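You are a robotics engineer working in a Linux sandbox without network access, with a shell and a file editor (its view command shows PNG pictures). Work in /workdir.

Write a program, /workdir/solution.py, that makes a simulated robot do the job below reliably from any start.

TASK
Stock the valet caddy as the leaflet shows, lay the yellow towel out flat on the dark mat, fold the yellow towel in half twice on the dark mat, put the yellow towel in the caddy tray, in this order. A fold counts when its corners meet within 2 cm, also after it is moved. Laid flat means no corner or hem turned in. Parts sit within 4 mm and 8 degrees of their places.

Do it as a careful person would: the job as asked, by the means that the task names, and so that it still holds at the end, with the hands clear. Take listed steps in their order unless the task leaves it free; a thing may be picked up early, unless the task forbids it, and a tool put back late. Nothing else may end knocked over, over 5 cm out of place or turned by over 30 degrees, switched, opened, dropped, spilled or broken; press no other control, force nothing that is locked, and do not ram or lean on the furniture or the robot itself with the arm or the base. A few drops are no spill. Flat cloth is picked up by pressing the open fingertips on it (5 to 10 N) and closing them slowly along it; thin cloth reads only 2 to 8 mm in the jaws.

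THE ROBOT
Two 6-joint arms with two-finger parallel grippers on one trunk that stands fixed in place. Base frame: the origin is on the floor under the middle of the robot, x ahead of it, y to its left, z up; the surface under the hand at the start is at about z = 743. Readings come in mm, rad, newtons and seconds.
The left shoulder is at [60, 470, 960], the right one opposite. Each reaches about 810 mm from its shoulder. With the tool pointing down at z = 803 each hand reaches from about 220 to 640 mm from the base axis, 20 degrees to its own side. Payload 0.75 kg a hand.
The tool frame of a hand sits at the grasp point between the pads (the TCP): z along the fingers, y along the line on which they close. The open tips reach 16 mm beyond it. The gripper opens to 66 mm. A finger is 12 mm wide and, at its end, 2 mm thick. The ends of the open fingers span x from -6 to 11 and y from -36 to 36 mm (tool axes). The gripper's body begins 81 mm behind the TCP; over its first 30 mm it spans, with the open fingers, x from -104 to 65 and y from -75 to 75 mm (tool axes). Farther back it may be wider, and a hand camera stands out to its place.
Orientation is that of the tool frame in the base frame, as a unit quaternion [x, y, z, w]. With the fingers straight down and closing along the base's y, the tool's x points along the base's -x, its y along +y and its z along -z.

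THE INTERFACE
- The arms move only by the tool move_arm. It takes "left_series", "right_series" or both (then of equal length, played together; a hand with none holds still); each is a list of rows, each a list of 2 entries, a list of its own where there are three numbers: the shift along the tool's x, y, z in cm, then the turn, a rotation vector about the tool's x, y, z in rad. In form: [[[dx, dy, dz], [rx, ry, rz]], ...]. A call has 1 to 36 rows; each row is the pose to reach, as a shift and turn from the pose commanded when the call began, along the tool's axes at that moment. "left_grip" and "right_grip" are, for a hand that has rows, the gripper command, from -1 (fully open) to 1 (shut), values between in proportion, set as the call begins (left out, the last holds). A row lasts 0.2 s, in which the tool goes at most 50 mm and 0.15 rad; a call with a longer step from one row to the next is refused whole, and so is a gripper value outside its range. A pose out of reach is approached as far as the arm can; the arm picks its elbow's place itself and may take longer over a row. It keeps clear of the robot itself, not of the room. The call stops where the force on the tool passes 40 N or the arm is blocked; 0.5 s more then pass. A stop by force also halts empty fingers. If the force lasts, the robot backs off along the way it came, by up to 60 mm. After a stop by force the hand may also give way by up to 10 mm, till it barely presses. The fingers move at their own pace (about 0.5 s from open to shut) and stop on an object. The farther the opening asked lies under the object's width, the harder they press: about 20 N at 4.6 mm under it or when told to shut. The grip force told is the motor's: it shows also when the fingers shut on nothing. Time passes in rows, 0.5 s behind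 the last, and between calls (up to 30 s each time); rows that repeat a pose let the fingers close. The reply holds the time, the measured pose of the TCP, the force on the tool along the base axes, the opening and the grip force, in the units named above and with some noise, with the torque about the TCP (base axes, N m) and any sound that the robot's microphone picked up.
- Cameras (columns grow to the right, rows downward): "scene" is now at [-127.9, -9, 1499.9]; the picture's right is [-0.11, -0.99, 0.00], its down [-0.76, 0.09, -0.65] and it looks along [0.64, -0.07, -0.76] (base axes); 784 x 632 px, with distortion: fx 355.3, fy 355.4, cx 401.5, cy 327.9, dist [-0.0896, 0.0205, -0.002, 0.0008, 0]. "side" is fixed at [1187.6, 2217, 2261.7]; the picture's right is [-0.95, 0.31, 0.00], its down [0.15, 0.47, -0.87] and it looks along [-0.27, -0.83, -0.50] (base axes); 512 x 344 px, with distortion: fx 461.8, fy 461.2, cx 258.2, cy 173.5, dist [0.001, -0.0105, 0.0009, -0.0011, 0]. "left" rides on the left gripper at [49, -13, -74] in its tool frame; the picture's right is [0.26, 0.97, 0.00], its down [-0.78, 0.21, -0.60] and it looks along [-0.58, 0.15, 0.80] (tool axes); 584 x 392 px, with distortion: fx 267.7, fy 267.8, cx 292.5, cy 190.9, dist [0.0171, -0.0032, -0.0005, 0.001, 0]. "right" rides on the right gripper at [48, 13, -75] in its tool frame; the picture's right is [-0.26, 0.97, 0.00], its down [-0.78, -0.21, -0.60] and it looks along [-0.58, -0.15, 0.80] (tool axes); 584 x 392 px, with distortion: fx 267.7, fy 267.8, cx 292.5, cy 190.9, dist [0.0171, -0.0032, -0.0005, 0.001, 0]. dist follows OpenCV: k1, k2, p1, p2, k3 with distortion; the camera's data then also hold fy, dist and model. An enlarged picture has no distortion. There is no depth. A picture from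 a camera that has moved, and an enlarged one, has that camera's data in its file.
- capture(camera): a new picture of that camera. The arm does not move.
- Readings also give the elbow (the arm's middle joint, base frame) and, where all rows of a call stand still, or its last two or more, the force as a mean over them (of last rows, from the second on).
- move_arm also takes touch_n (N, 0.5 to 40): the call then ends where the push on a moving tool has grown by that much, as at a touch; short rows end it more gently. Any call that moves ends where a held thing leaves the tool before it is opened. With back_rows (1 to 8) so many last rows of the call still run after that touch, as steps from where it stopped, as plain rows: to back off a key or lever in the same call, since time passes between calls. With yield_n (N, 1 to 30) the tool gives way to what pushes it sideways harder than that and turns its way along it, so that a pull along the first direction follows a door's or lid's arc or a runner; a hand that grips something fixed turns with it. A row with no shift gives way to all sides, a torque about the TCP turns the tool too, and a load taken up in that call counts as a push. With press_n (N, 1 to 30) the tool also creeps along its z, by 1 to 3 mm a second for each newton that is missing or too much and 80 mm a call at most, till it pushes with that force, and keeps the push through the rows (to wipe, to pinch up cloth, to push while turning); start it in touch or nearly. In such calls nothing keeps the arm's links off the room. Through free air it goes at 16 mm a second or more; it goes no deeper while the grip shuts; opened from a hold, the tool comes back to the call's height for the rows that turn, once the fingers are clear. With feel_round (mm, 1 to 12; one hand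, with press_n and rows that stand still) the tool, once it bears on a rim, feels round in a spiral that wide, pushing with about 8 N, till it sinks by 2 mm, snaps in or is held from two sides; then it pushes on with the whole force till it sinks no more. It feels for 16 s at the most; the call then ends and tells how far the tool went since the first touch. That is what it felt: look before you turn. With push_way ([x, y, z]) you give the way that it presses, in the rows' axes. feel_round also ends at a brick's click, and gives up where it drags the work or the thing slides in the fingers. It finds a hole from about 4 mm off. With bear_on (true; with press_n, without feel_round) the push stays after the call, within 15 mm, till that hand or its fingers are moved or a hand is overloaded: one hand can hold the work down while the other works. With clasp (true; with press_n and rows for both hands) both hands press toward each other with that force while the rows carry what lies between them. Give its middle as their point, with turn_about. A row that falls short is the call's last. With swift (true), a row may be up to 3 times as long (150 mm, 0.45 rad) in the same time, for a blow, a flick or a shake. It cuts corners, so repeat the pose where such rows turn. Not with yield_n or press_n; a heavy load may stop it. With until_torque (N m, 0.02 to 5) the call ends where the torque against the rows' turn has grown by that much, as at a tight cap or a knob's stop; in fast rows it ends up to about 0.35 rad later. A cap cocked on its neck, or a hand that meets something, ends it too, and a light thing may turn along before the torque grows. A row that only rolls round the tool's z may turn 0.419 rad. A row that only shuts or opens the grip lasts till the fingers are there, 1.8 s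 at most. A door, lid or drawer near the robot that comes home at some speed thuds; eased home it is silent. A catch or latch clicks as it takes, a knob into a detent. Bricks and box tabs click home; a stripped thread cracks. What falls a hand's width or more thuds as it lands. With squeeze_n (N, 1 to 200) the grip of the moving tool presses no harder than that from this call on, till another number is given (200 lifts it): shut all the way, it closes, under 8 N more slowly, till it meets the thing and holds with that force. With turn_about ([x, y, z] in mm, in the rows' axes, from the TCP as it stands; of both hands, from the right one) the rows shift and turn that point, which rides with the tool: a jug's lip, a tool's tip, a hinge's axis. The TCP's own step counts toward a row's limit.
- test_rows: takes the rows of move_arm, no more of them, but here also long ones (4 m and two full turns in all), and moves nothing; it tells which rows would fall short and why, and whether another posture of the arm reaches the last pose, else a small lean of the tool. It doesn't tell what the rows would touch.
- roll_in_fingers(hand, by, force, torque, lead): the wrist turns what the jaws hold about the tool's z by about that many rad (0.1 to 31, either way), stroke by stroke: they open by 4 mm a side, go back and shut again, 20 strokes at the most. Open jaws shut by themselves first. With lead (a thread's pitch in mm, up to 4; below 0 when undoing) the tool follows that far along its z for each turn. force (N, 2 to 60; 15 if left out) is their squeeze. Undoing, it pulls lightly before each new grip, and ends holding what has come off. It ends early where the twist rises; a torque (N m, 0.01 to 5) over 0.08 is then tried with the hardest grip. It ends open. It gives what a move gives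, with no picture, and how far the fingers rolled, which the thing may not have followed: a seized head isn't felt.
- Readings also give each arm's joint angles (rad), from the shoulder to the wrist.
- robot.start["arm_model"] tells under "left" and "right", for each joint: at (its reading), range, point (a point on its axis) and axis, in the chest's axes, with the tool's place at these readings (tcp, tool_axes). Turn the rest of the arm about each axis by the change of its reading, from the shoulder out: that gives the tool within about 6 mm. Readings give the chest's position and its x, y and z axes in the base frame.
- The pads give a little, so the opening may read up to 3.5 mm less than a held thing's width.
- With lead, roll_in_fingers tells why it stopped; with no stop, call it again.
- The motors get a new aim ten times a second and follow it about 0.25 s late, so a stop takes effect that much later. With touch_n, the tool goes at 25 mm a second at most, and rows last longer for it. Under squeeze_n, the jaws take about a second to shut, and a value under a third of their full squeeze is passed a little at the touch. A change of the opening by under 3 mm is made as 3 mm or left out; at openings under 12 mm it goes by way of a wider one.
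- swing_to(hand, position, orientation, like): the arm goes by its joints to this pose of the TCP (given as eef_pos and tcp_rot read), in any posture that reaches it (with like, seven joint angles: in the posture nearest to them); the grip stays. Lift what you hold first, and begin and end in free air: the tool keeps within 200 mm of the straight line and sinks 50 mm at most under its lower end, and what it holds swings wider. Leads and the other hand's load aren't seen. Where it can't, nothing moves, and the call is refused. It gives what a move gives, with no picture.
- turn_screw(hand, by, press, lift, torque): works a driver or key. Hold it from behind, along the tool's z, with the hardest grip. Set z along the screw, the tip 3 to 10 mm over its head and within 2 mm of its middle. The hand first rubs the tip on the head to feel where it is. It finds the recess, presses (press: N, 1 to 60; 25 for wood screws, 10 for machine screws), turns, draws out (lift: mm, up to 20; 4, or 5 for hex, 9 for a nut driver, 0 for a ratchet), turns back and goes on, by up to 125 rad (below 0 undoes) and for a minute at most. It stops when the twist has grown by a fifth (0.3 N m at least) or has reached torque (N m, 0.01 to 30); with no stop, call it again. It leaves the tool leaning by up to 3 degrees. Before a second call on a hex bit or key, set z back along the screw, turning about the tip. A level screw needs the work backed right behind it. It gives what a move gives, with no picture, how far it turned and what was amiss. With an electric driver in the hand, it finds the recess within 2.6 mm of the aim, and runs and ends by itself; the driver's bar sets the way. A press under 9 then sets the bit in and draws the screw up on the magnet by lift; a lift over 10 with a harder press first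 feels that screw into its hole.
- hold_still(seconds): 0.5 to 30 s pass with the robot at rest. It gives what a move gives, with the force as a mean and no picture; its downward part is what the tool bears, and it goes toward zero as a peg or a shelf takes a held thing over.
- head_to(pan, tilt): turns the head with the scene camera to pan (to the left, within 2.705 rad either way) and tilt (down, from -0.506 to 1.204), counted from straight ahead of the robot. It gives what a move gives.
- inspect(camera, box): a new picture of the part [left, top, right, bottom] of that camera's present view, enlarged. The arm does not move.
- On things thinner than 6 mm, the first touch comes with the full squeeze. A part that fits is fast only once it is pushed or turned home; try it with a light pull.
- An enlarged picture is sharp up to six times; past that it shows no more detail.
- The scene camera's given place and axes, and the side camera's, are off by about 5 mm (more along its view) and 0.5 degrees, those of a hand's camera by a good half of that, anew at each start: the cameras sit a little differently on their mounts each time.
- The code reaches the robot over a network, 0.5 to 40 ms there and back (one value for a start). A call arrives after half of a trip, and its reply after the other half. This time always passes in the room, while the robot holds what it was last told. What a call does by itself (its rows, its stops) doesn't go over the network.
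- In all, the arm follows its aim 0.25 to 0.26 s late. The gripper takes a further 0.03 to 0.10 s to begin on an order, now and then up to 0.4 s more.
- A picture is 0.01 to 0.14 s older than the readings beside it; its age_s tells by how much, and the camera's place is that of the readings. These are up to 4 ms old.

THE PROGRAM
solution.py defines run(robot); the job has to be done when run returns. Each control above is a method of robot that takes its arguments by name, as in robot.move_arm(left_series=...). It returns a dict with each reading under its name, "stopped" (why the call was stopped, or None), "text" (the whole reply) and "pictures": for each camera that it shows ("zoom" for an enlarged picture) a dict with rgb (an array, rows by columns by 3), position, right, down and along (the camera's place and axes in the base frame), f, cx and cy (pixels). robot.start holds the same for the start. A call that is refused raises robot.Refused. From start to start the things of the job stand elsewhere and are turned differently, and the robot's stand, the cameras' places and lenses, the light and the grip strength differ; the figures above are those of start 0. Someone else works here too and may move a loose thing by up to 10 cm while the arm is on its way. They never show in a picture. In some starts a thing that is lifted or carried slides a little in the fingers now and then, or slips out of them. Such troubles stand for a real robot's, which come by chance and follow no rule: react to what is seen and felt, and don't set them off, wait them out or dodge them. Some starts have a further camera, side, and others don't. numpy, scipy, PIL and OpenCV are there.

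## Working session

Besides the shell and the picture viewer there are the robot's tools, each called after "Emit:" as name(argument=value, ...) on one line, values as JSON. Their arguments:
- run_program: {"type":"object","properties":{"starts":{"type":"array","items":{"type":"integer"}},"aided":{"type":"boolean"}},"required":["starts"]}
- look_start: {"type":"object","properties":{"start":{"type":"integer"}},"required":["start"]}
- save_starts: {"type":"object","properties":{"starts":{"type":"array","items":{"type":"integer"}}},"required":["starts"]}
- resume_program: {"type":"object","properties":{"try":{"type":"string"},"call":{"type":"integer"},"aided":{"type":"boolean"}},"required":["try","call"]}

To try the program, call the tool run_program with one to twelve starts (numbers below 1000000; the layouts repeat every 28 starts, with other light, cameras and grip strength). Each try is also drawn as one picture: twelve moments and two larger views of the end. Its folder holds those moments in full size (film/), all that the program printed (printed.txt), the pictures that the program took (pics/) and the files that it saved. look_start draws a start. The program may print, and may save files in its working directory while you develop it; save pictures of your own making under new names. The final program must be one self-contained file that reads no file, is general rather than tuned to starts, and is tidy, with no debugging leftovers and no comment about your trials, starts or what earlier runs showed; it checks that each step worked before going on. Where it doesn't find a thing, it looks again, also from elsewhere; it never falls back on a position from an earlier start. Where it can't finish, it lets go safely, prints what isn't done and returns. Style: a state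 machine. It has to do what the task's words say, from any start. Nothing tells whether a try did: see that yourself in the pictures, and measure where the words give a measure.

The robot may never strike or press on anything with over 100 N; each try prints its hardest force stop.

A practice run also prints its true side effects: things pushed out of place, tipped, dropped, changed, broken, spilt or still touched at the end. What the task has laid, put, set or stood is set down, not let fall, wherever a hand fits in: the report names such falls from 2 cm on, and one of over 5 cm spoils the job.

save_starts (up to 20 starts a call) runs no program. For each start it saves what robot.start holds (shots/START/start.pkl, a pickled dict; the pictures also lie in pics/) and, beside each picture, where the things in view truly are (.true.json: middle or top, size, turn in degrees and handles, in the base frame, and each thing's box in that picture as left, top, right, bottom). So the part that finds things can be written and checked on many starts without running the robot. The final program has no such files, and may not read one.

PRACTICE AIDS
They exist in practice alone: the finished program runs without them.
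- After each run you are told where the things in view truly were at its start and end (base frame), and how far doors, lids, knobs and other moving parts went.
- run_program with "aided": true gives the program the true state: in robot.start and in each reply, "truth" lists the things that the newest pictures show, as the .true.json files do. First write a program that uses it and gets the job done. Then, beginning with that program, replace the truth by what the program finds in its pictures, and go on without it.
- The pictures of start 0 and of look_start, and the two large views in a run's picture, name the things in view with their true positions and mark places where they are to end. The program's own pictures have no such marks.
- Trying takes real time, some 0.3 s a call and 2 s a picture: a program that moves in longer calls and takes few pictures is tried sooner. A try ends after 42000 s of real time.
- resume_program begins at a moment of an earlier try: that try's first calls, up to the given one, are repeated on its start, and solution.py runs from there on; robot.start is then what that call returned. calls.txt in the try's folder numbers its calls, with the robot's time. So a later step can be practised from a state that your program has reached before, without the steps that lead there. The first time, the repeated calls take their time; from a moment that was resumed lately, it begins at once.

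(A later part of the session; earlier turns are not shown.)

Emit:
run_program(starts=[336,337,339,340,342,345,346,349,352,355,358,361], aided=true)

```text
start 336: the program ran to its end; ended at 1560 s after 878 calls; force stops 1, the hardest at 41 N; side effects: none; picture: runs/129_start336/film.png
truly, at the start (base frame, mm): valet caddy middle [484.0, -532.0, 760.0], turned 27.0 degrees; glass cleaner bottle middle [378.0, 299.0, 800.0], turned 156.0 degrees; wax bottle middle [512.0, 391.0, 800.0], turned -160.0 degrees; wheel cleaner bottle middle [388.0, 218.0, 800.0], turned -94.0 degrees; touch-up paint stick middle [352.0, 128.0, 782.0], turned 45.0 degrees; lacquer stick middle [385.0, 359.0, 782.0], turned -57.0 degrees; door seal stick middle [309.0, 306.0, 782.0], turned 166.0 degrees; lock oil stick middle [405.0, 160.0, 782.0], turned -21.0 degrees; yellow towel middle [598.0, 225.0, 760.0], its own corners [[612.0, 260.0, 741.0], [672.0, 174.0, 741.0], [700.0, 210.0, 757.0], [453.0, 243.0, 741.0]], 25% lying open; dark mat top [485.0, -110.0, 743.0], turned -90.0 degrees; caddy tray top [511.0, -585.0, 744.0], turned 27.0 degrees
truly, at the end (base frame, mm): valet caddy middle [484.0, -532.0, 760.0], turned 27.0 degrees; glass cleaner bottle middle [365.0, -451.0, 808.0], turned 6.0 degrees; wax bottle middle [425.0, -419.0, 808.0], turned 95.0 degrees; wheel cleaner bottle middle [487.0, -388.0, 808.0], turned -69.0 degrees; touch-up paint stick middle [384.0, -506.0, 790.0], turned 31.0 degrees; lacquer stick middle [430.0, -484.0, 790.0], turned 136.0 degrees; door seal stick middle [475.0, -459.0, 790.0], turned 159.0 degrees; lock oil stick middle [520.0, -436.0, 790.0], turned 14.0 degrees; yellow towel middle [342.0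, 201.0, 751.0], its own corners [[400.0, 228.0, 741.0], [301.0, 33.0, 761.0], [348.0, 82.0, 753.0], [331.0, 353.0, 741.0]], 46% lying open; dark mat top [485.0, -110.0, 743.0], turned -90.0 degrees; caddy tray top [511.0, -585.0, 744.0], turned 27.0 degrees
MATCH_ONCE: the towel's corners lie too far apart
DRAW_OUT: the fingers did not catch the towel
DOUBLE: the towel is not where it was laid
DOUBLE: the towel is not held by a corner
DOUBLE: the towel is not held by a corner

start 337: the program ran to its end; ended at 1746 s after 1023 calls; force stops 0; side effects: none; picture: runs/129_start337/film.png
truly, at the start (base frame, mm): valet caddy middle [439.0, -522.0, 760.0], turned 40.0 degrees; glass cleaner bottle middle [367.0, 435.0, 800.0], turned 121.0 degrees; wax bottle middle [318.0, 204.0, 800.0], turned -105.0 degrees; wheel cleaner bottle middle [328.0, 309.0, 800.0], turned -101.0 degrees; touch-up paint stick middle [248.0, 214.0, 782.0], turned -25.0 degrees; lacquer stick middle [327.0, 373.0, 782.0], turned 0.0 degrees; door seal stick middle [234.0, 355.0, 782.0], turned 169.0 degrees; lock oil stick middle [272.0, 308.0, 782.0], turned 165.0 degrees; yellow towel middle [555.0, 270.0, 762.0], its own corners [[553.0, 299.0, 741.0], [642.0, 264.0, 749.0], [637.0, 253.0, 774.0], [411.0, 285.0, 743.0]], 24% lying open; dark mat top [435.0, -60.0, 743.0], turned -90.0 degrees; caddy tray top [477.0, -567.0, 744.0], turned 40.0 degrees
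truly, at the end (base frame, mm): valet caddy middle [439.0, -522.0, 760.0], turned 40.0 degrees; glass cleaner bottle middle [305.0, -467.0, 808.0], turned -5.0 degrees; wax bottle middle [358.0, -423.0, 808.0], turned -176.0 degrees; wheel cleaner bottle middle [411.0, -381.0, 808.0], turned 54.0 degrees; touch-up paint stick middle [337.0, -518.0, 790.0], turned 51.0 degrees; lacquer stick middle [377.0, -486.0, 790.0], turned -152.0 degrees; door seal stick middle [414.0, -453.0, 790.0], turned 178.0 degrees; lock oil stick middle [455.0, -421.0, 790.0], turned -110.0 degrees; yellow towel middle [435.0, -77.0, 752.0], its own corners [[277.0, -86.0, 744.0], [547.0, -208.0, 746.0], [578.0, -164.0, 754.0], [314.0, -38.0, 762.0]], 41% lying open; dark mat top [435.0, -60.0, 743.0], turned -90.0 degrees; caddy tray top [477.0, -567.0, 744.0], turned 40.0 degrees; valet leaflet middle [801.0, -222.0, 873.0], turned -86.0 degrees
TAKE_SECOND: a move ended early: a hand fell short
DOUBLE: the towel is not where it was laid
MATCH_ONCE: the towel's corners lie too far apart

start 339: the program ran to its end; ended at 1862 s after 1328 calls; force stops 0; side effects: none; picture: runs/129_start339/film.png
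truly, at the start (base frame, mm): valet caddy middle [388.0, -419.0, 760.0], turned -96.0 degrees; glass cleaner bottle middle [223.0, 265.0, 800.0], turned 141.0 degrees; wax bottle middle [310.0, 257.0, 800.0], turned -130.0 degrees; wheel cleaner bottle middle [218.0, 481.0, 800.0], turned -55.0 degrees; touch-up paint stick middle [288.0, 331.0, 782.0], turned -143.0 degrees; lacquer stick middle [192.0, 346.0, 782.0], turned 170.0 degrees; door seal stick middle [320.0, 520.0, 782.0], turned -83.0 degrees; lock oil stick middle [383.0, 431.0, 782.0], turned 105.0 degrees; yellow towel middle [491.0, 307.0, 760.0], its own corners [[504.0, 342.0, 741.0], [582.0, 278.0, 774.0], [580.0, 320.0, 769.0], [343.0, 269.0, 742.0]], 28% lying open; dark mat top [385.0, -10.0, 743.0], turned -90.0 degrees; caddy tray top [329.0, -413.0, 744.0], turned -96.0 degrees
truly, at the end (base frame, mm): valet caddy middle [388.0, -419.0, 760.0], turned -96.0 degrees; glass cleaner bottle middle [521.0, -363.0, 808.0], turned -32.0 degrees; wax bottle middle [515.0, -431.0, 808.0], turned 164.0 degrees; wheel cleaner bottle middle [507.0, -500.0, 808.0], turned -130.0 degrees; touch-up paint stick middle [463.0, -349.0, 790.0], turned 109.0 degrees; lacquer stick middle [459.0, -401.0, 790.0], turned 67.0 degrees; door seal stick middle [454.0, -451.0, 790.0], turned 135.0 degrees; lock oil stick middle [447.0, -502.0, 790.0], turned -18.0 degrees; yellow towel middle [446.0, 15.0, 746.0], its own corners [[279.0, -131.0, 744.0], [313.0, 167.0, 744.0], [606.0, 157.0, 741.0], [584.0, -140.0, 744.0]], 93% lying open; dark mat top [385.0, -10.0, 743.0], turned -90.0 degrees; caddy tray top [329.0, -413.0, 744.0], turned -96.0 degrees
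HAND_OVER: the left hand does not reach [198. 346. 740.]
HAND_OVER: the left hand does not reach [198. 346. 740.]
HAND_OVER: the left hand does not reach [198. 346. 740.]
HAND_OVER: the left hand does not reach [198. 346. 740.]
FOLD_AGAIN: the fingers did not catch the towel's end
DRAW_OUT: the fingers did not catch the towel
DOUBLE: the towel is not where it was laid
TURN_BACK: the fingers did not catch the towel's hem
TURN_BACK: the fingers did not catch the towel's hem

start 340: the program ran to its end; ended at 1780 s after 975 calls; force stops 0; side effects: none; picture: runs/129_start340/film.png
truly, at the start (base frame, mm): valet caddy middle [420.0, -564.0, 760.0], turned -47.0 degrees; glass cleaner bottle middle [329.0, 307.0, 800.0], turned -85.0 degrees; wax bottle middle [303.0, 135.0, 800.0], turned -50.0 degrees; wheel cleaner bottle middle [309.0, 224.0, 800.0], turned -102.0 degrees; touch-up paint stick middle [435.0, 355.0, 782.0], turned 176.0 degrees; lacquer stick middle [310.0, 398.0, 782.0], turned 10.0 degrees; door seal stick middle [240.0, 232.0, 782.0], turned -13.0 degrees; lock oil stick middle [396.0, 410.0, 782.0], turned -148.0 degrees; yellow towel middle [501.0, 238.0, 758.0], its own corners [[481.0, 268.0, 742.0], [577.0, 173.0, 762.0], [555.0, 165.0, 769.0], [373.0, 314.0, 741.0]], 31% lying open; dark mat top [435.0, -110.0, 743.0], turned -90.0 degrees; caddy tray top [377.0, -605.0, 744.0], turned -47.0 degrees
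truly, at the end (base frame, mm): valet caddy middle [420.0, -564.0, 760.0], turned -47.0 degrees; glass cleaner bottle middle [466.0, -427.0, 808.0], turned 167.0 degrees; wax bottle middle [514.0, -476.0, 808.0], turned 140.0 degrees; wheel cleaner bottle middle [560.0, -528.0, 808.0], turned -154.0 degrees; touch-up paint stick middle [417.0, -461.0, 790.0], turned 105.0 degrees; lacquer stick middle [454.0, -499.0, 790.0], turned -61.0 degrees; door seal stick middle [488.0, -536.0, 790.0], turned -20.0 degrees; lock oil stick middle [522.0, -574.0, 790.0], turned -173.0 degrees; yellow towel middle [426.0, -71.0, 745.0], its own corners [[562.0, 91.0, 755.0], [277.0, 86.0, 744.0], [276.0, -230.0, 744.0], [578.0, -217.0, 756.0]], 96% lying open; dark mat top [435.0, -110.0, 743.0], turned -90.0 degrees; caddy tray top [377.0, -605.0, 744.0], turned -47.0 degrees
TURN_BACK: the fingers did not catch the towel's hem

start 342: the program ran to its end; ended at 1671 s after 976 calls; force stops 0; side effects: none; picture: runs/129_start342/film.png
truly, at the start (base frame, mm): valet caddy middle [467.0, -399.0, 760.0], turned -69.0 degrees; glass cleaner bottle middle [425.0, 508.0, 800.0], turned -137.0 degrees; wax bottle middle [380.0, 303.0, 800.0], turned -114.0 degrees; wheel cleaner bottle middle [337.0, 534.0, 800.0], turned 111.0 degrees; touch-up paint stick middle [298.0, 329.0, 782.0], turned 84.0 degrees; lacquer stick middle [251.0, 454.0, 782.0], turned -164.0 degrees; door seal stick middle [250.0, 288.0, 782.0], turned 157.0 degrees; lock oil stick middle [332.0, 416.0, 782.0], turned 85.0 degrees; yellow towel middle [593.0, 409.0, 760.0], its own corners [[589.0, 421.0, 743.0], [666.0, 361.0, 750.0], [615.0, 404.0, 771.0], [452.0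, 466.0, 741.0]], 27% lying open; dark mat top [435.0, 40.0, 743.0], turned -90.0 degrees; caddy tray top [411.0, -420.0, 744.0], turned -69.0 degrees
truly, at the end (base frame, mm): valet caddy middle [467.0, -399.0, 760.0], turned -69.0 degrees; glass cleaner bottle middle [562.0, -290.0, 808.0], turned -62.0 degrees; wax bottle middle [586.0, -353.0, 808.0], turned 164.0 degrees; wheel cleaner bottle middle [609.0, -418.0, 808.0], turned 51.0 degrees; touch-up paint stick middle [504.0, -303.0, 790.0], turned 25.0 degrees; lacquer stick middle [522.0, -352.0, 790.0], turned 154.0 degrees; door seal stick middle [539.0, -398.0, 790.0], turned 176.0 degrees; lock oil stick middle [557.0, -446.0, 790.0], turned 32.0 degrees; yellow towel middle [449.0, 0.0, 746.0], its own corners [[292.0, 152.0, 744.0], [305.0, -163.0, 744.0], [598.0, -146.0, 748.0], [604.0, 145.0, 755.0]], 92% lying open; dark mat top [435.0, 40.0, 743.0], turned -90.0 degrees; caddy tray top [411.0, -420.0, 744.0], turned -69.0 degrees; valet leaflet middle [758.0, -6.0, 873.0], turned -88.0 degrees
DOUBLE: the towel is not held by a corner

start 345: the program ran to its end; ended at 1818 s after 1079 calls; force stops 0; side effects: none; picture: runs/129_start345/film.png
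truly, at the start (base frame, mm): valet caddy middle [474.0, -373.0, 760.0], turned -56.0 degrees; glass cleaner bottle middle [313.0, 474.0, 800.0], turned -174.0 degrees; wax bottle middle [374.0, 313.0, 800.0], turned -97.0 degrees; wheel cleaner bottle middle [336.0, 559.0, 800.0], turned -101.0 degrees; touch-up paint stick middle [274.0, 347.0, 782.0], turned -16.0 degrees; lacquer stick middle [297.0, 295.0, 782.0], turned -86.0 degrees; door seal stick middle [486.0, 538.0, 782.0], turned -131.0 degrees; lock oil stick middle [337.0, 399.0, 782.0], turned 142.0 degrees; yellow towel middle [581.0, 369.0, 763.0], its own corners [[580.0, 399.0, 741.0], [660.0, 349.0, 741.0], [656.0, 371.0, 770.0], [440.0, 388.0, 743.0]], 24% lying open; dark mat top [435.0, 40.0, 743.0], turned -90.0 degrees; caddy tray top [425.0, -406.0, 744.0], turned -56.0 degrees
truly, at the end (base frame, mm): valet caddy middle [474.0, -373.0, 760.0], turned -56.0 degrees; glass cleaner bottle middle [539.0, -245.0, 808.0], turned -23.0 degrees; wax bottle middle [578.0, -301.0, 808.0], turned -179.0 degrees; wheel cleaner bottle middle [618.0, -358.0, 808.0], turned -143.0 degrees; touch-up paint stick middle [487.0, -271.0, 790.0], turned -147.0 degrees; lacquer stick middle [517.0, -314.0, 790.0], turned -118.0 degrees; door seal stick middle [545.0, -355.0, 790.0], turned 112.0 degrees; lock oil stick middle [573.0, -398.0, 790.0], turned 69.0 degrees; yellow towel middle [449.0, -54.0, 747.0], its own corners [[302.0, -143.0, 744.0], [609.0, -71.0, 744.0], [613.0, -111.0, 744.0], [302.0, -148.0, 751.0]], 49% lying open; dark mat top [435.0, 40.0, 743.0], turned -90.0 degrees; caddy tray top [425.0, -407.0, 744.0], turned -56.0 degrees
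TURN_BACK: the towel is out of reach
CHECK_TRAY: the towel's corners lie too far apart
DOUBLE: the towel is not held by a corner
DOUBLE: the towel is not held by a corner

start 346: the program ran to its end; ended at 1848 s after 1043 calls; force stops 0; side effects: none; picture: runs/129_start346/film.png
truly, at the start (base frame, mm): valet caddy middle [502.0, -479.0, 760.0], turned -169.0 degrees; glass cleaner bottle middle [393.0, 438.0, 800.0], turned -73.0 degrees; wax bottle middle [359.0, 197.0, 800.0], turned -104.0 degrees; wheel cleaner bottle middle [327.0, 273.0, 800.0], turned -110.0 degrees; touch-up paint stick middle [303.0, 379.0, 782.0], turned -118.0 degrees; lacquer stick middle [279.0, 164.0, 782.0], turned 142.0 degrees; door seal stick middle [555.0, 165.0, 782.0], turned 46.0 degrees; lock oil stick middle [241.0, 288.0, 782.0], turned -48.0 degrees; yellow towel middle [543.0, 358.0, 758.0], its own corners [[552.0, 365.0, 742.0], [621.0, 284.0, 762.0], [581.0, 283.0, 757.0], [409.0, 425.0, 741.0]], 30% lying open; dark mat top [435.0, -60.0, 743.0], turned -90.0 degrees; caddy tray top [491.0, -421.0, 744.0], turned -169.0 degrees; valet leaflet middle [775.0, -269.0, 873.0], turned -97.0 degrees
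truly, at the end (base frame, mm): valet caddy middle [502.0, -479.0, 760.0], turned -169.0 degrees; glass cleaner bottle middle [592.0, -591.0, 808.0], turned 27.0 degrees; wax bottle middle [525.0, -603.0, 808.0], turned 44.0 degrees; wheel cleaner bottle middle [458.0, -616.0, 808.0], turned 148.0 degrees; touch-up paint stick middle [590.0, -532.0, 790.0], turned 10.0 degrees; lacquer stick middle [539.0, -541.0, 790.0], turned -5.0 degrees; door seal stick middle [489.0, -550.0, 790.0], turned -95.0 degrees; lock oil stick middle [439.0, -560.0, 790.0], turned -128.0 degrees; yellow towel middle [425.0, -12.0, 745.0], its own corners [[593.0, 125.0, 744.0], [564.0, -162.0, 749.0], [259.0, -162.0, 744.0], [295.0, 145.0, 744.0]], 96% lying open; dark mat top [435.0, -60.0, 743.0], turned -90.0 degrees; caddy tray top [491.0, -421.0, 744.0], turned -169.0 degrees; valet leaflet middle [775.0, -269.0, 873.0], turned -97.0 degrees
MATCH_ONCE: the towel's corners lie too far apart
TURN_BACK: the fingers did not catch the towel's hem
TURN_BACK: the fingers did not catch the towel's hem

start 349: the program ran to its end; ended at 1738 s after 967 calls; force stops 0; side effects: none; picture: runs/129_start349/film.png
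truly, at the start (base frame, mm): valet caddy middle [350.0, -482.0, 760.0], turned 6.0 degrees; glass cleaner bottle middle [272.0, 342.0, 800.0], turned -94.0 degrees; wax bottle middle [360.0, 210.0, 800.0], turned 155.0 degrees; wheel cleaner bottle middle [410.0, 448.0, 800.0], turned 47.0 degrees; touch-up paint stick middle [240.0, 403.0, 782.0], turned 166.0 degrees; lacquer stick middle [335.0, 344.0, 782.0], turned -30.0 degrees; door seal stick middle [299.0, 216.0, 782.0], turned 44.0 degrees; lock oil stick middle [335.0, 411.0, 782.0], turned 80.0 degrees; yellow towel middle [571.0, 299.0, 755.0], its own corners [[570.0, 306.0, 741.0], [650.0, 271.0, 741.0], [536.0, 232.0, 763.0], [431.0, 387.0, 741.0]], 31% lying open; dark mat top [435.0, -60.0, 743.0], turned -90.0 degrees; caddy tray top [356.0, -541.0, 744.0], turned 6.0 degrees
truly, at the end (base frame, mm): valet caddy middle [350.0, -482.0, 760.0], turned 6.0 degrees; glass cleaner bottle middle [269.0, -363.0, 808.0], turned -177.0 degrees; wax bottle middle [336.0, -357.0, 808.0], turned 78.0 degrees; wheel cleaner bottle middle [404.0, -348.0, 808.0], turned 85.0 degrees; touch-up paint stick middle [266.0, -422.0, 790.0], turned 177.0 degrees; lacquer stick middle [318.0, -417.0, 790.0], turned -30.0 degrees; door seal stick middle [367.0, -411.0, 790.0], turned 65.0 degrees; lock oil stick middle [419.0, -406.0, 790.0], turned 112.0 degrees; yellow towel middle [405.0, -29.0, 745.0], its own corners [[562.0, 125.0, 751.0], [250.0, 121.0, 744.0], [250.0, -182.0, 755.0], [541.0, -176.0, 759.0]], 98% lying open; dark mat top [435.0, -60.0, 743.0], turned -90.0 degrees; caddy tray top [356.0, -541.0, 744.0], turned 6.0 degrees; valet leaflet middle [812.0, -260.0, 873.0], turned -90.0 degrees
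MATCH_ONCE: the first fold is not even
DRAW_OUT: the towel slipped out of the fingers
DRAW_OUT: the fingers did not catch the towel
DOUBLE: the towel is not where it was laid
TURN_BACK: the towel is out of reach

start 352: the program ran to its end; ended at 1821 s after 1026 calls; force stops 0; side effects: none; picture: runs/129_start352/film.png
truly, at the start (base frame, mm): valet caddy middle [397.0, -395.0, 760.0], turned 7.0 degrees; glass cleaner bottle middle [378.0, 518.0, 800.0], turned -16.0 degrees; wax bottle middle [248.0, 299.0, 800.0], turned -114.0 degrees; wheel cleaner bottle middle [346.0, 345.0, 800.0], turned -91.0 degrees; touch-up paint stick middle [412.0, 302.0, 782.0], turned -93.0 degrees; lacquer stick middle [311.0, 466.0, 782.0], turned -4.0 degrees; door seal stick middle [314.0, 421.0, 782.0], turned 164.0 degrees; lock oil stick middle [254.0, 441.0, 782.0], turned 134.0 degrees; yellow towel middle [534.0, 409.0, 758.0], its own corners [[505.0, 413.0, 741.0], [608.0, 319.0, 742.0], [596.0, 358.0, 744.0], [392.0, 442.0, 741.0]], 28% lying open; dark mat top [435.0, 40.0, 743.0], turned -90.0 degrees; caddy tray top [404.0, -454.0, 744.0], turned 7.0 degrees; valet leaflet middle [759.0, -71.0, 873.0], turned -93.0 degrees
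truly, at the end (base frame, mm): valet caddy middle [397.0, -395.0, 760.0], turned 7.0 degrees; glass cleaner bottle middle [315.0, -278.0, 808.0], turned -116.0 degrees; wax bottle middle [382.0, -269.0, 808.0], turned -163.0 degrees; wheel cleaner bottle middle [449.0, -261.0, 808.0], turned -37.0 degrees; touch-up paint stick middle [313.0, -336.0, 790.0], turned -113.0 degrees; lacquer stick middle [364.0, -330.0, 790.0], turned 143.0 degrees; door seal stick middle [414.0, -324.0, 790.0], turned 20.0 degrees; lock oil stick middle [464.0, -319.0, 790.0], turned 149.0 degrees; yellow towel middle [430.0, 1.0, 745.0], its own corners [[560.0, -167.0, 754.0], [595.0, 126.0, 744.0], [288.0, 167.0, 751.0], [265.0, -137.0, 753.0]], 96% lying open; dark mat top [435.0, 40.0, 743.0], turned -90.0 degrees; caddy tray top [404.0, -454.0, 744.0], turned 7.0 degrees; valet leaflet middle [759.0, -71.0, 873.0], turned -93.0 degrees
DRAW_OUT: the towel slipped out of the fingers
DRAW_OUT: the fingers did not catch the towel
DRAW_OUT: the fingers did not catch the towel
DRAW_OUT: the fingers did not catch the towel

start 355: the program ran to its end; ended at 1610 s after 967 calls; force stops 0; side effects: none; picture: runs/129_start355/film.png
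truly, at the start (base frame, mm): valet caddy middle [394.0, -407.0, 760.0], turned 88.0 degrees; glass cleaner bottle middle [368.0, 267.0, 800.0], turned -125.0 degrees; wax bottle middle [517.0, 468.0, 800.0], turned -104.0 degrees; wheel cleaner bottle middle [398.0, 511.0, 800.0], turned -166.0 degrees; touch-up paint stick middle [316.0, 440.0, 782.0], turned 60.0 degrees; lacquer stick middle [269.0, 238.0, 782.0], turned -70.0 degrees; door seal stick middle [329.0, 363.0, 782.0], turned -35.0 degrees; lock oil stick middle [248.0, 300.0, 782.0], turned -169.0 degrees; yellow towel middle [554.0, 319.0, 761.0], its own corners [[557.0, 332.0, 741.0], [646.0, 289.0, 757.0], [552.0, 248.0, 761.0], [417.0, 368.0, 741.0]], 29% lying open; dark mat top [435.0, -10.0, 743.0], turned -90.0 degrees; caddy tray top [453.0, -408.0, 744.0], turned 88.0 degrees
truly, at the end (base frame, mm): valet caddy middle [394.0, -407.0, 760.0], turned 88.0 degrees; glass cleaner bottle middle [265.0, -471.0, 808.0], turned -163.0 degrees; wax bottle middle [266.0, -402.0, 808.0], turned 154.0 degrees; wheel cleaner bottle middle [269.0, -335.0, 808.0], turned -2.0 degrees; touch-up paint stick middle [324.0, -482.0, 790.0], turned -110.0 degrees; lacquer stick middle [325.0, -430.0, 790.0], turned -140.0 degrees; door seal stick middle [327.0, -380.0, 790.0], turned -127.0 degrees; lock oil stick middle [328.0, -328.0, 790.0], turned -47.0 degrees; yellow towel middle [484.0, 44.0, 750.0], its own corners [[351.0, 15.0, 744.0], [500.0, -141.0, 756.0], [396.0, 55.0, 744.0], [521.0, 233.0, 741.0]], 52% lying open; dark mat top [435.0, -10.0, 743.0], turned -90.0 degrees; caddy tray top [453.0, -408.0, 744.0], turned 88.0 degrees
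TAKE_SECOND: no second corner of the towel stands out
TAKE_SECOND: no second corner of the towel stands out

start 358: the program ran to its end; ended at 1641 s after 964 calls; force stops 0; side effects: none; picture: runs/129_start358/film.png
truly, at the start (base frame, mm): valet caddy middle [368.0, -381.0, 760.0], turned 96.0 degrees; glass cleaner bottle middle [381.0, 509.0, 800.0], turned -90.0 degrees; wax bottle middle [316.0, 302.0, 800.0], turned -78.0 degrees; wheel cleaner bottle middle [267.0, 369.0, 800.0], turned -158.0 degrees; touch-up paint stick middle [245.0, 478.0, 782.0], turned 22.0 degrees; lacquer stick middle [320.0, 549.0, 782.0], turned 67.0 degrees; door seal stick middle [235.0, 297.0, 782.0], turned -115.0 degrees; lock oil stick middle [242.0, 551.0, 782.0], turned 16.0 degrees; yellow towel middle [487.0, 389.0, 760.0], its own corners [[457.0, 408.0, 742.0], [575.0, 330.0, 754.0], [560.0, 341.0, 775.0], [354.0, 404.0, 742.0]], 23% lying open; dark mat top [385.0, 40.0, 743.0], turned -90.0 degrees; caddy tray top [427.0, -375.0, 744.0], turned 96.0 degrees; valet leaflet middle [733.0, -43.0, 873.0], turned -95.0 degrees
truly, at the end (base frame, mm): valet caddy middle [368.0, -381.0, 760.0], turned 96.0 degrees; glass cleaner bottle middle [248.0, -462.0, 808.0], turned -153.0 degrees; wax bottle middle [241.0, -393.0, 808.0], turned -179.0 degrees; wheel cleaner bottle middle [235.0, -326.0, 808.0], turned 79.0 degrees; touch-up paint stick middle [307.0, -464.0, 790.0], turned -31.0 degrees; lacquer stick middle [304.0, -414.0, 790.0], turned -65.0 degrees; door seal stick middle [297.0, -363.0, 790.0], turned 20.0 degrees; lock oil stick middle [292.0, -311.0, 790.0], turned -145.0 degrees; yellow towel middle [404.0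, 6.0, 748.0], its own corners [[256.0, 142.0, 761.0], [263.0, -140.0, 744.0], [574.0, -129.0, 757.0], [471.0, 142.0, 748.0]], 80% lying open; dark mat top [385.0, 40.0, 743.0], turned -90.0 degrees; caddy tray top [427.0, -375.0, 744.0], turned 96.0 degrees; valet leaflet middle [733.0, -43.0, 873.0], turned -95.0 degrees

start 361: the program ran to its end; ended at 1579 s after 930 calls; force stops 0; side effects: none; picture: runs/129_start361/film.png
truly, at the start (base frame, mm): valet caddy middle [513.0, -365.0, 760.0], turned -12.0 degrees; glass cleaner bottle middle [269.0, 479.0, 800.0], turned -76.0 degrees; wax bottle middle [342.0, 296.0, 800.0], turned -97.0 degrees; wheel cleaner bottle middle [330.0, 376.0, 800.0], turned -14.0 degrees; touch-up paint stick middle [415.0, 500.0, 782.0], turned -47.0 degrees; lacquer stick middle [256.0, 340.0, 782.0], turned -54.0 degrees; door seal stick middle [331.0, 453.0, 782.0], turned 34.0 degrees; lock oil stick middle [273.0, 421.0, 782.0], turned -161.0 degrees; yellow towel middle [552.0, 447.0, 755.0], its own corners [[557.0, 467.0, 741.0], [617.0, 397.0, 741.0], [540.0, 395.0, 753.0], [470.0, 579.0, 741.0]], 29% lying open; dark mat top [435.0, 40.0, 743.0], turned -90.0 degrees; caddy tray top [501.0, -423.0, 744.0], turned -12.0 degrees
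truly, at the end (base frame, mm): valet caddy middle [513.0, -365.0, 760.0], turned -12.0 degrees; glass cleaner bottle middle [473.0, -227.0, 808.0], turned -134.0 degrees; wax bottle middle [538.0, -240.0, 808.0], turned 66.0 degrees; wheel cleaner bottle middle [605.0, -255.0, 808.0], turned 86.0 degrees; touch-up paint stick middle [451.0, -282.0, 790.0], turned -146.0 degrees; lacquer stick middle [503.0, -293.0, 790.0], turned -28.0 degrees; door seal stick middle [552.0, -303.0, 790.0], turned -12.0 degrees; lock oil stick middle [603.0, -314.0, 790.0], turned 95.0 degrees; yellow towel middle [405.0, 46.0, 749.0], its own corners [[357.0, 162.0, 745.0], [498.0, 182.0, 756.0], [579.0, -72.0, 744.0], [309.0, -125.0, 745.0]], 69% lying open; dark mat top [435.0, 40.0, 743.0], turned -90.0 degrees; caddy tray top [501.0, -423.0, 744.0], turned -12.0 degrees
TURN_BACK: the fingers did not catch the towel's hem
DOUBLE: the towel is not held by a corner
```

```bash
cd /workdir; python3 dev/sq.py 129 | cut -c1-900; wc -l src/*.py
```

```text
336 D O 457:76 D O 544:83 S 582:98 SHIFT 599:92 S 637:100 T 670:99 F1 MATCH_ONCE !too far apart D !catch the towel D !it was laid D !by a corner D !by a corner 3336r
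337 D O 439:100 F1 MATCH_ONCE F2 MATCH_AGAIN ST C DONE D D !hand fell short D !it was laid D O 860:94 S 900:94 T 940:98 F1 MATCH_ONCE !too far apart 4009r
339 ![198. 346. 740.] ![198. 346. 740.] ![198. 346. 740.] ![198. 346. 740.] D O 825:94 S 864:99 SHIFT 891:96 S 929:95 F1 MATCH_ONCE F2 !the towel's end D !catch the towel D !it was laid D O 1201:89 S 1238:95 T !the towel's hem 1259:96 S 1297:95 T !the towel's hem 1328:93 3848r
340 D O 464:82 S 501:80 S 541:97 SHIFT 558:91 S 600:96 T 638:83 S 672:84 D O 761:87 S 798:85 S 836:99 SHIFT 855:97 S 889:96 T !the towel's hem 918:94 S 956:97 SHIFT 975:96 3715r
342 D O 459:100 F1 MATCH_ONCE F2 MATCH_AGAIN ST C DONE D D !by a corner D O 790:85 S 824:84 S 862:89 S 900:93 T 938:91 S 976:92 3767r
345 D O 445:91 S 483:96 T !out of reach 500:96 S 538:96 F1 MATCH_ONCE F2 MATCH_AGAIN ST C !too far apart D D !by a corner D !by a corner D O 982:98 F1 MATCH_ONCE 4104r
346 D O 487:94 S 523:93 S 559:95 T 600:97 F1 MATCH_ONCE !too far apart D O 806:92 S 843:93 S 877:95 T !the towel's hem 901:96 S 941:93 T 983:96 S 1017:96 T !the towel's hem 1043:96 3811r
349 D O 448:100 F1 MATCH_ONCE !is not even D !of the fingers D !catch the towel D !it was laid D O 675:80 D O 770:90 S 807:92 T !out of reach 822:92 S 860:94 T 895:98 S 933:96 T 967:98 3788r
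352 D O 448:98 F1 MATCH_ONCE F2 MATCH_AGAIN ST C DONE D D !of the fingers D !catch the towel D !catch the towel D !catch the towel D O 819:95 S 857:91 T 894:86 S 932:87 S 970:95 T 1008:98 SHIFT 1026:96 3987r
355 D O 445:95 S 483:96 T 524:96 S 560:93 S 596:98 F1 MATCH_ONCE F2 MATCH_AGAIN ST C DONE D D !towel stands out 911:61 D !towel stands out 3569r
358 D O 451:88 S 489:94 T 529:84 S 566:88 S 604:98 SHIFT 627:97 F1 MATCH_ONCE F2 MATCH_AGAIN ST C DONE D D O 964:80 3787r
361 D O 471:95 S 505:93 T !the towel's hem 531:95 S 565:97 F1 MATCH_ONCE F2 MATCH_AGAIN ST C DONE D D !by a corner D O 930:69 3509r
    32 src/00_head.py
   183 src/10_geometry.py
   347 src/20_arm.py
   140 src/30_calibration.py
   293 src/40_kit.py
   239 src/50_handling.py
   231 src/60_towel.py
   362 src/70_cloth.py
   231 src/80_stock.py
   459 src/90_towel_job.py
    35 src/95_run.py
  2552 total
```

```bash
cd /workdir; python3 dev/uv.py 129 | cut -c1-260; grep -E "== DONE|FINAL" runs/129_start*/log.txt | cut -c1-220
```

```text
336@671 turned (11,-9,1)(43,-35,15) swept (12,-9,1)(21,-19,21) !corners lie too far apart
337@440 turned (5,1,1)(-2,3,6) swept (-1,1,1)(4,-1,5) 
   rough (0,1,-2)(3,-2,13)(-1,-18,17)=26 smoothed (-2,1,-1)(6,4,9)(4,-2,14)=16 fold2 (-2,0,-2)(4,3,9)(0,-2,13)=15 
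   held3 (-3,-2,-2)(4,4,8)(2,-3,13)=15 tray (0,1,-2)(7,-3,9)(11,-18,12)=26 tidied (3,0,-2)(0,-3,10)(3,-18,14)=24 
337@941 turned (36,15,-5)(80,18,-16) !corners lie too far apart
339@930 turned (8,-10,4)(-23,-11,1) swept (10,-5,1)(-18,-12,3) !not catch the towel's end
342@460 turned (6,1,1)(-1,2,2) swept (-2,2,0)(2,-1,2) 
   rough (-7,-6,0)(-4,4,6)(-4,-22,14)=27 smoothed (-7,-11,0)(-2,10,1)(-2,-11,7)=21 fold2 (-7,-11,0)(-2,10,1)(-2,-11,7)=21 
   held3 (-6,-11,0)(-1,10,2)(-1,-10,8)=21 tray (-14,5,0)(-6,10,1)(-3,-10,8)=21 tidied (-12,4,0)(-13,7,5)(-5,-20,8)=27
345@539 turned (18,5,0)(6,-5,1) swept (12,11,7)(12,-12,0) <slack 8> matched (11,16,5)(12,-18,0) 
   rough (10,-5,-5)(13,-13,1)(8,-17,11)=22 smoothed (10,-9,-1)(13,-11,2)(11,-10,11)=17 fold2 (16,-13,0)(11,-11,5)(6,-12,15)=20 
   held3 (15,-15,0)(11,-11,5)(6,-11,14)=21 tray (-7,20,-3)(5,-11,2)(0,-9,11)=33 !corners lie too far apart 
345@983 turned (64,-17,0)(0,13,0) swept (45,-18,0)(-1,13,4) <slack 22> matched (40,-5,0)(5,1,7)
346@601 turned (38,-13,0)(3,11,1) swept (37,-14,0)(-4,16,4) <slack 8> matched (37,-17,0)(-19,17,1) !corners lie too far apart
349@449 turned (8,2,1)(8,5,0) swept (-4,4,1)(9,3,1) !he first fold is not even
352@449 turned (21,7,1)(7,-3,2) swept (5,8,15)(7,-4,2) 
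   rough (1,-4,-2)(3,-14,24)(-3,-27,19)=33 smoothed (-2,-4,-1)(1,3,10)(-5,-7,17)=18 fold2 (-2,-4,-1)(1,3,10)(-5,-6,17)=18 
   held3 (-3,-5,-1)(0,3,10)(-4,-6,17)=18 tray (-6,0,-1)(7,-4,10)(7,-14,17)=26 tidied (-7,-5,-1)(1,-5,10)(1,-20,17)=26
355@597 turned (6,1,0)(-22,-17,23) swept (-4,7,2)(-10,-22,19) 
   rough (0,-2,-2)(4,-7,-2)(2,-21,20)=29 smoothed (1,-12,0)(9,-3,0)(13,-16,16)=26 fold2 (2,-14,0)(0,-1,2)(0,-10,17)=19 
   held3 (2,-14,0)(0,0,2)(0,-9,17)=19 tray (-2,0,-1)(-5,2,2)(-3,-11,17)=21 tidied (-6,2,0)(-8,4,4)(-5,-11,19)=23
358@628 turned (1,-2,1)(21,10,12) swept (-14,3,-3)(20,-5,19) <slack 9> matched (-24,10,-3)(22,-15,18) 
   rough (21,-11,0)(19,-20,7)(1,-19,21)=30 smoothed (22,-16,0)(20,-22,5)(12,-14,16)=30 fold2 (22,-16,0)(20,-22,5)(12,-14,16)=30 
   held3 (22,-16,0)(19,-27,5)(12,-20,15)=33 tray (19,-7,-18)(14,-38,-14)(14,-35,-3)=43 tidied (13,1,-2)(12,-36,1)(14,-24,11)=37
361@566 turned (20,13,0)(1,1,2) swept (7,16,0)(2,-6,0) 
   rough (-10,-12,0)(5,-2,20)(-2,-9,18)=26 smoothed (-13,-14,0)(6,4,12)(1,3,14)=28 fold2 (-13,-14,0)(12,8,11)(5,0,14)=35 
   held3 (-14,-14,0)(11,7,10)(7,-2,13)=34 tray (-5,4,0)(10,1,12)(9,-11,15)=25 tidied (4,-2,-1)(5,-3,10)(-3,-15,17)=22
runs/129_start337/log.txt:[650 1023s 1990r] FINAL [24.0,23.0,16.0,3.0,13.0,10.0]
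runs/129_start337/log.txt:[651 1027s 1993r] == DONE
runs/129_start342/log.txt:[648 1022s 1952r] FINAL [26.0,22.0,28.0,13.0,6.0,16.0]
runs/129_start342/log.txt:[649 1024s 1953r] == DONE
runs/129_start352/log.txt:[642 1031s 2004r] FINAL [25.0,27.0,17.0,9.0,14.0,11.0]
runs/129_start352/log.txt:[643 1033s 2005r] == DONE
runs/129_start355/log.txt:[825 1330s 2777r] FINAL [23.0,23.0,21.0,6.0,5.0,10.0]
runs/129_start355/log.txt:[826 1335s 2780r] == DONE
runs/129_start358/log.txt:[844 1385s 2980r] FINAL [28.0,30.0,16.0,13.0,37.0,38.0]
runs/129_start358/log.txt:[845 1389s 2983r] == DONE
runs/129_start361/log.txt:[786 1274s 2638r] FINAL [23.0,23.0,15.0,5.0,11.0,11.0]
runs/129_start361/log.txt:[787 1276s 2640r] == DONE
```

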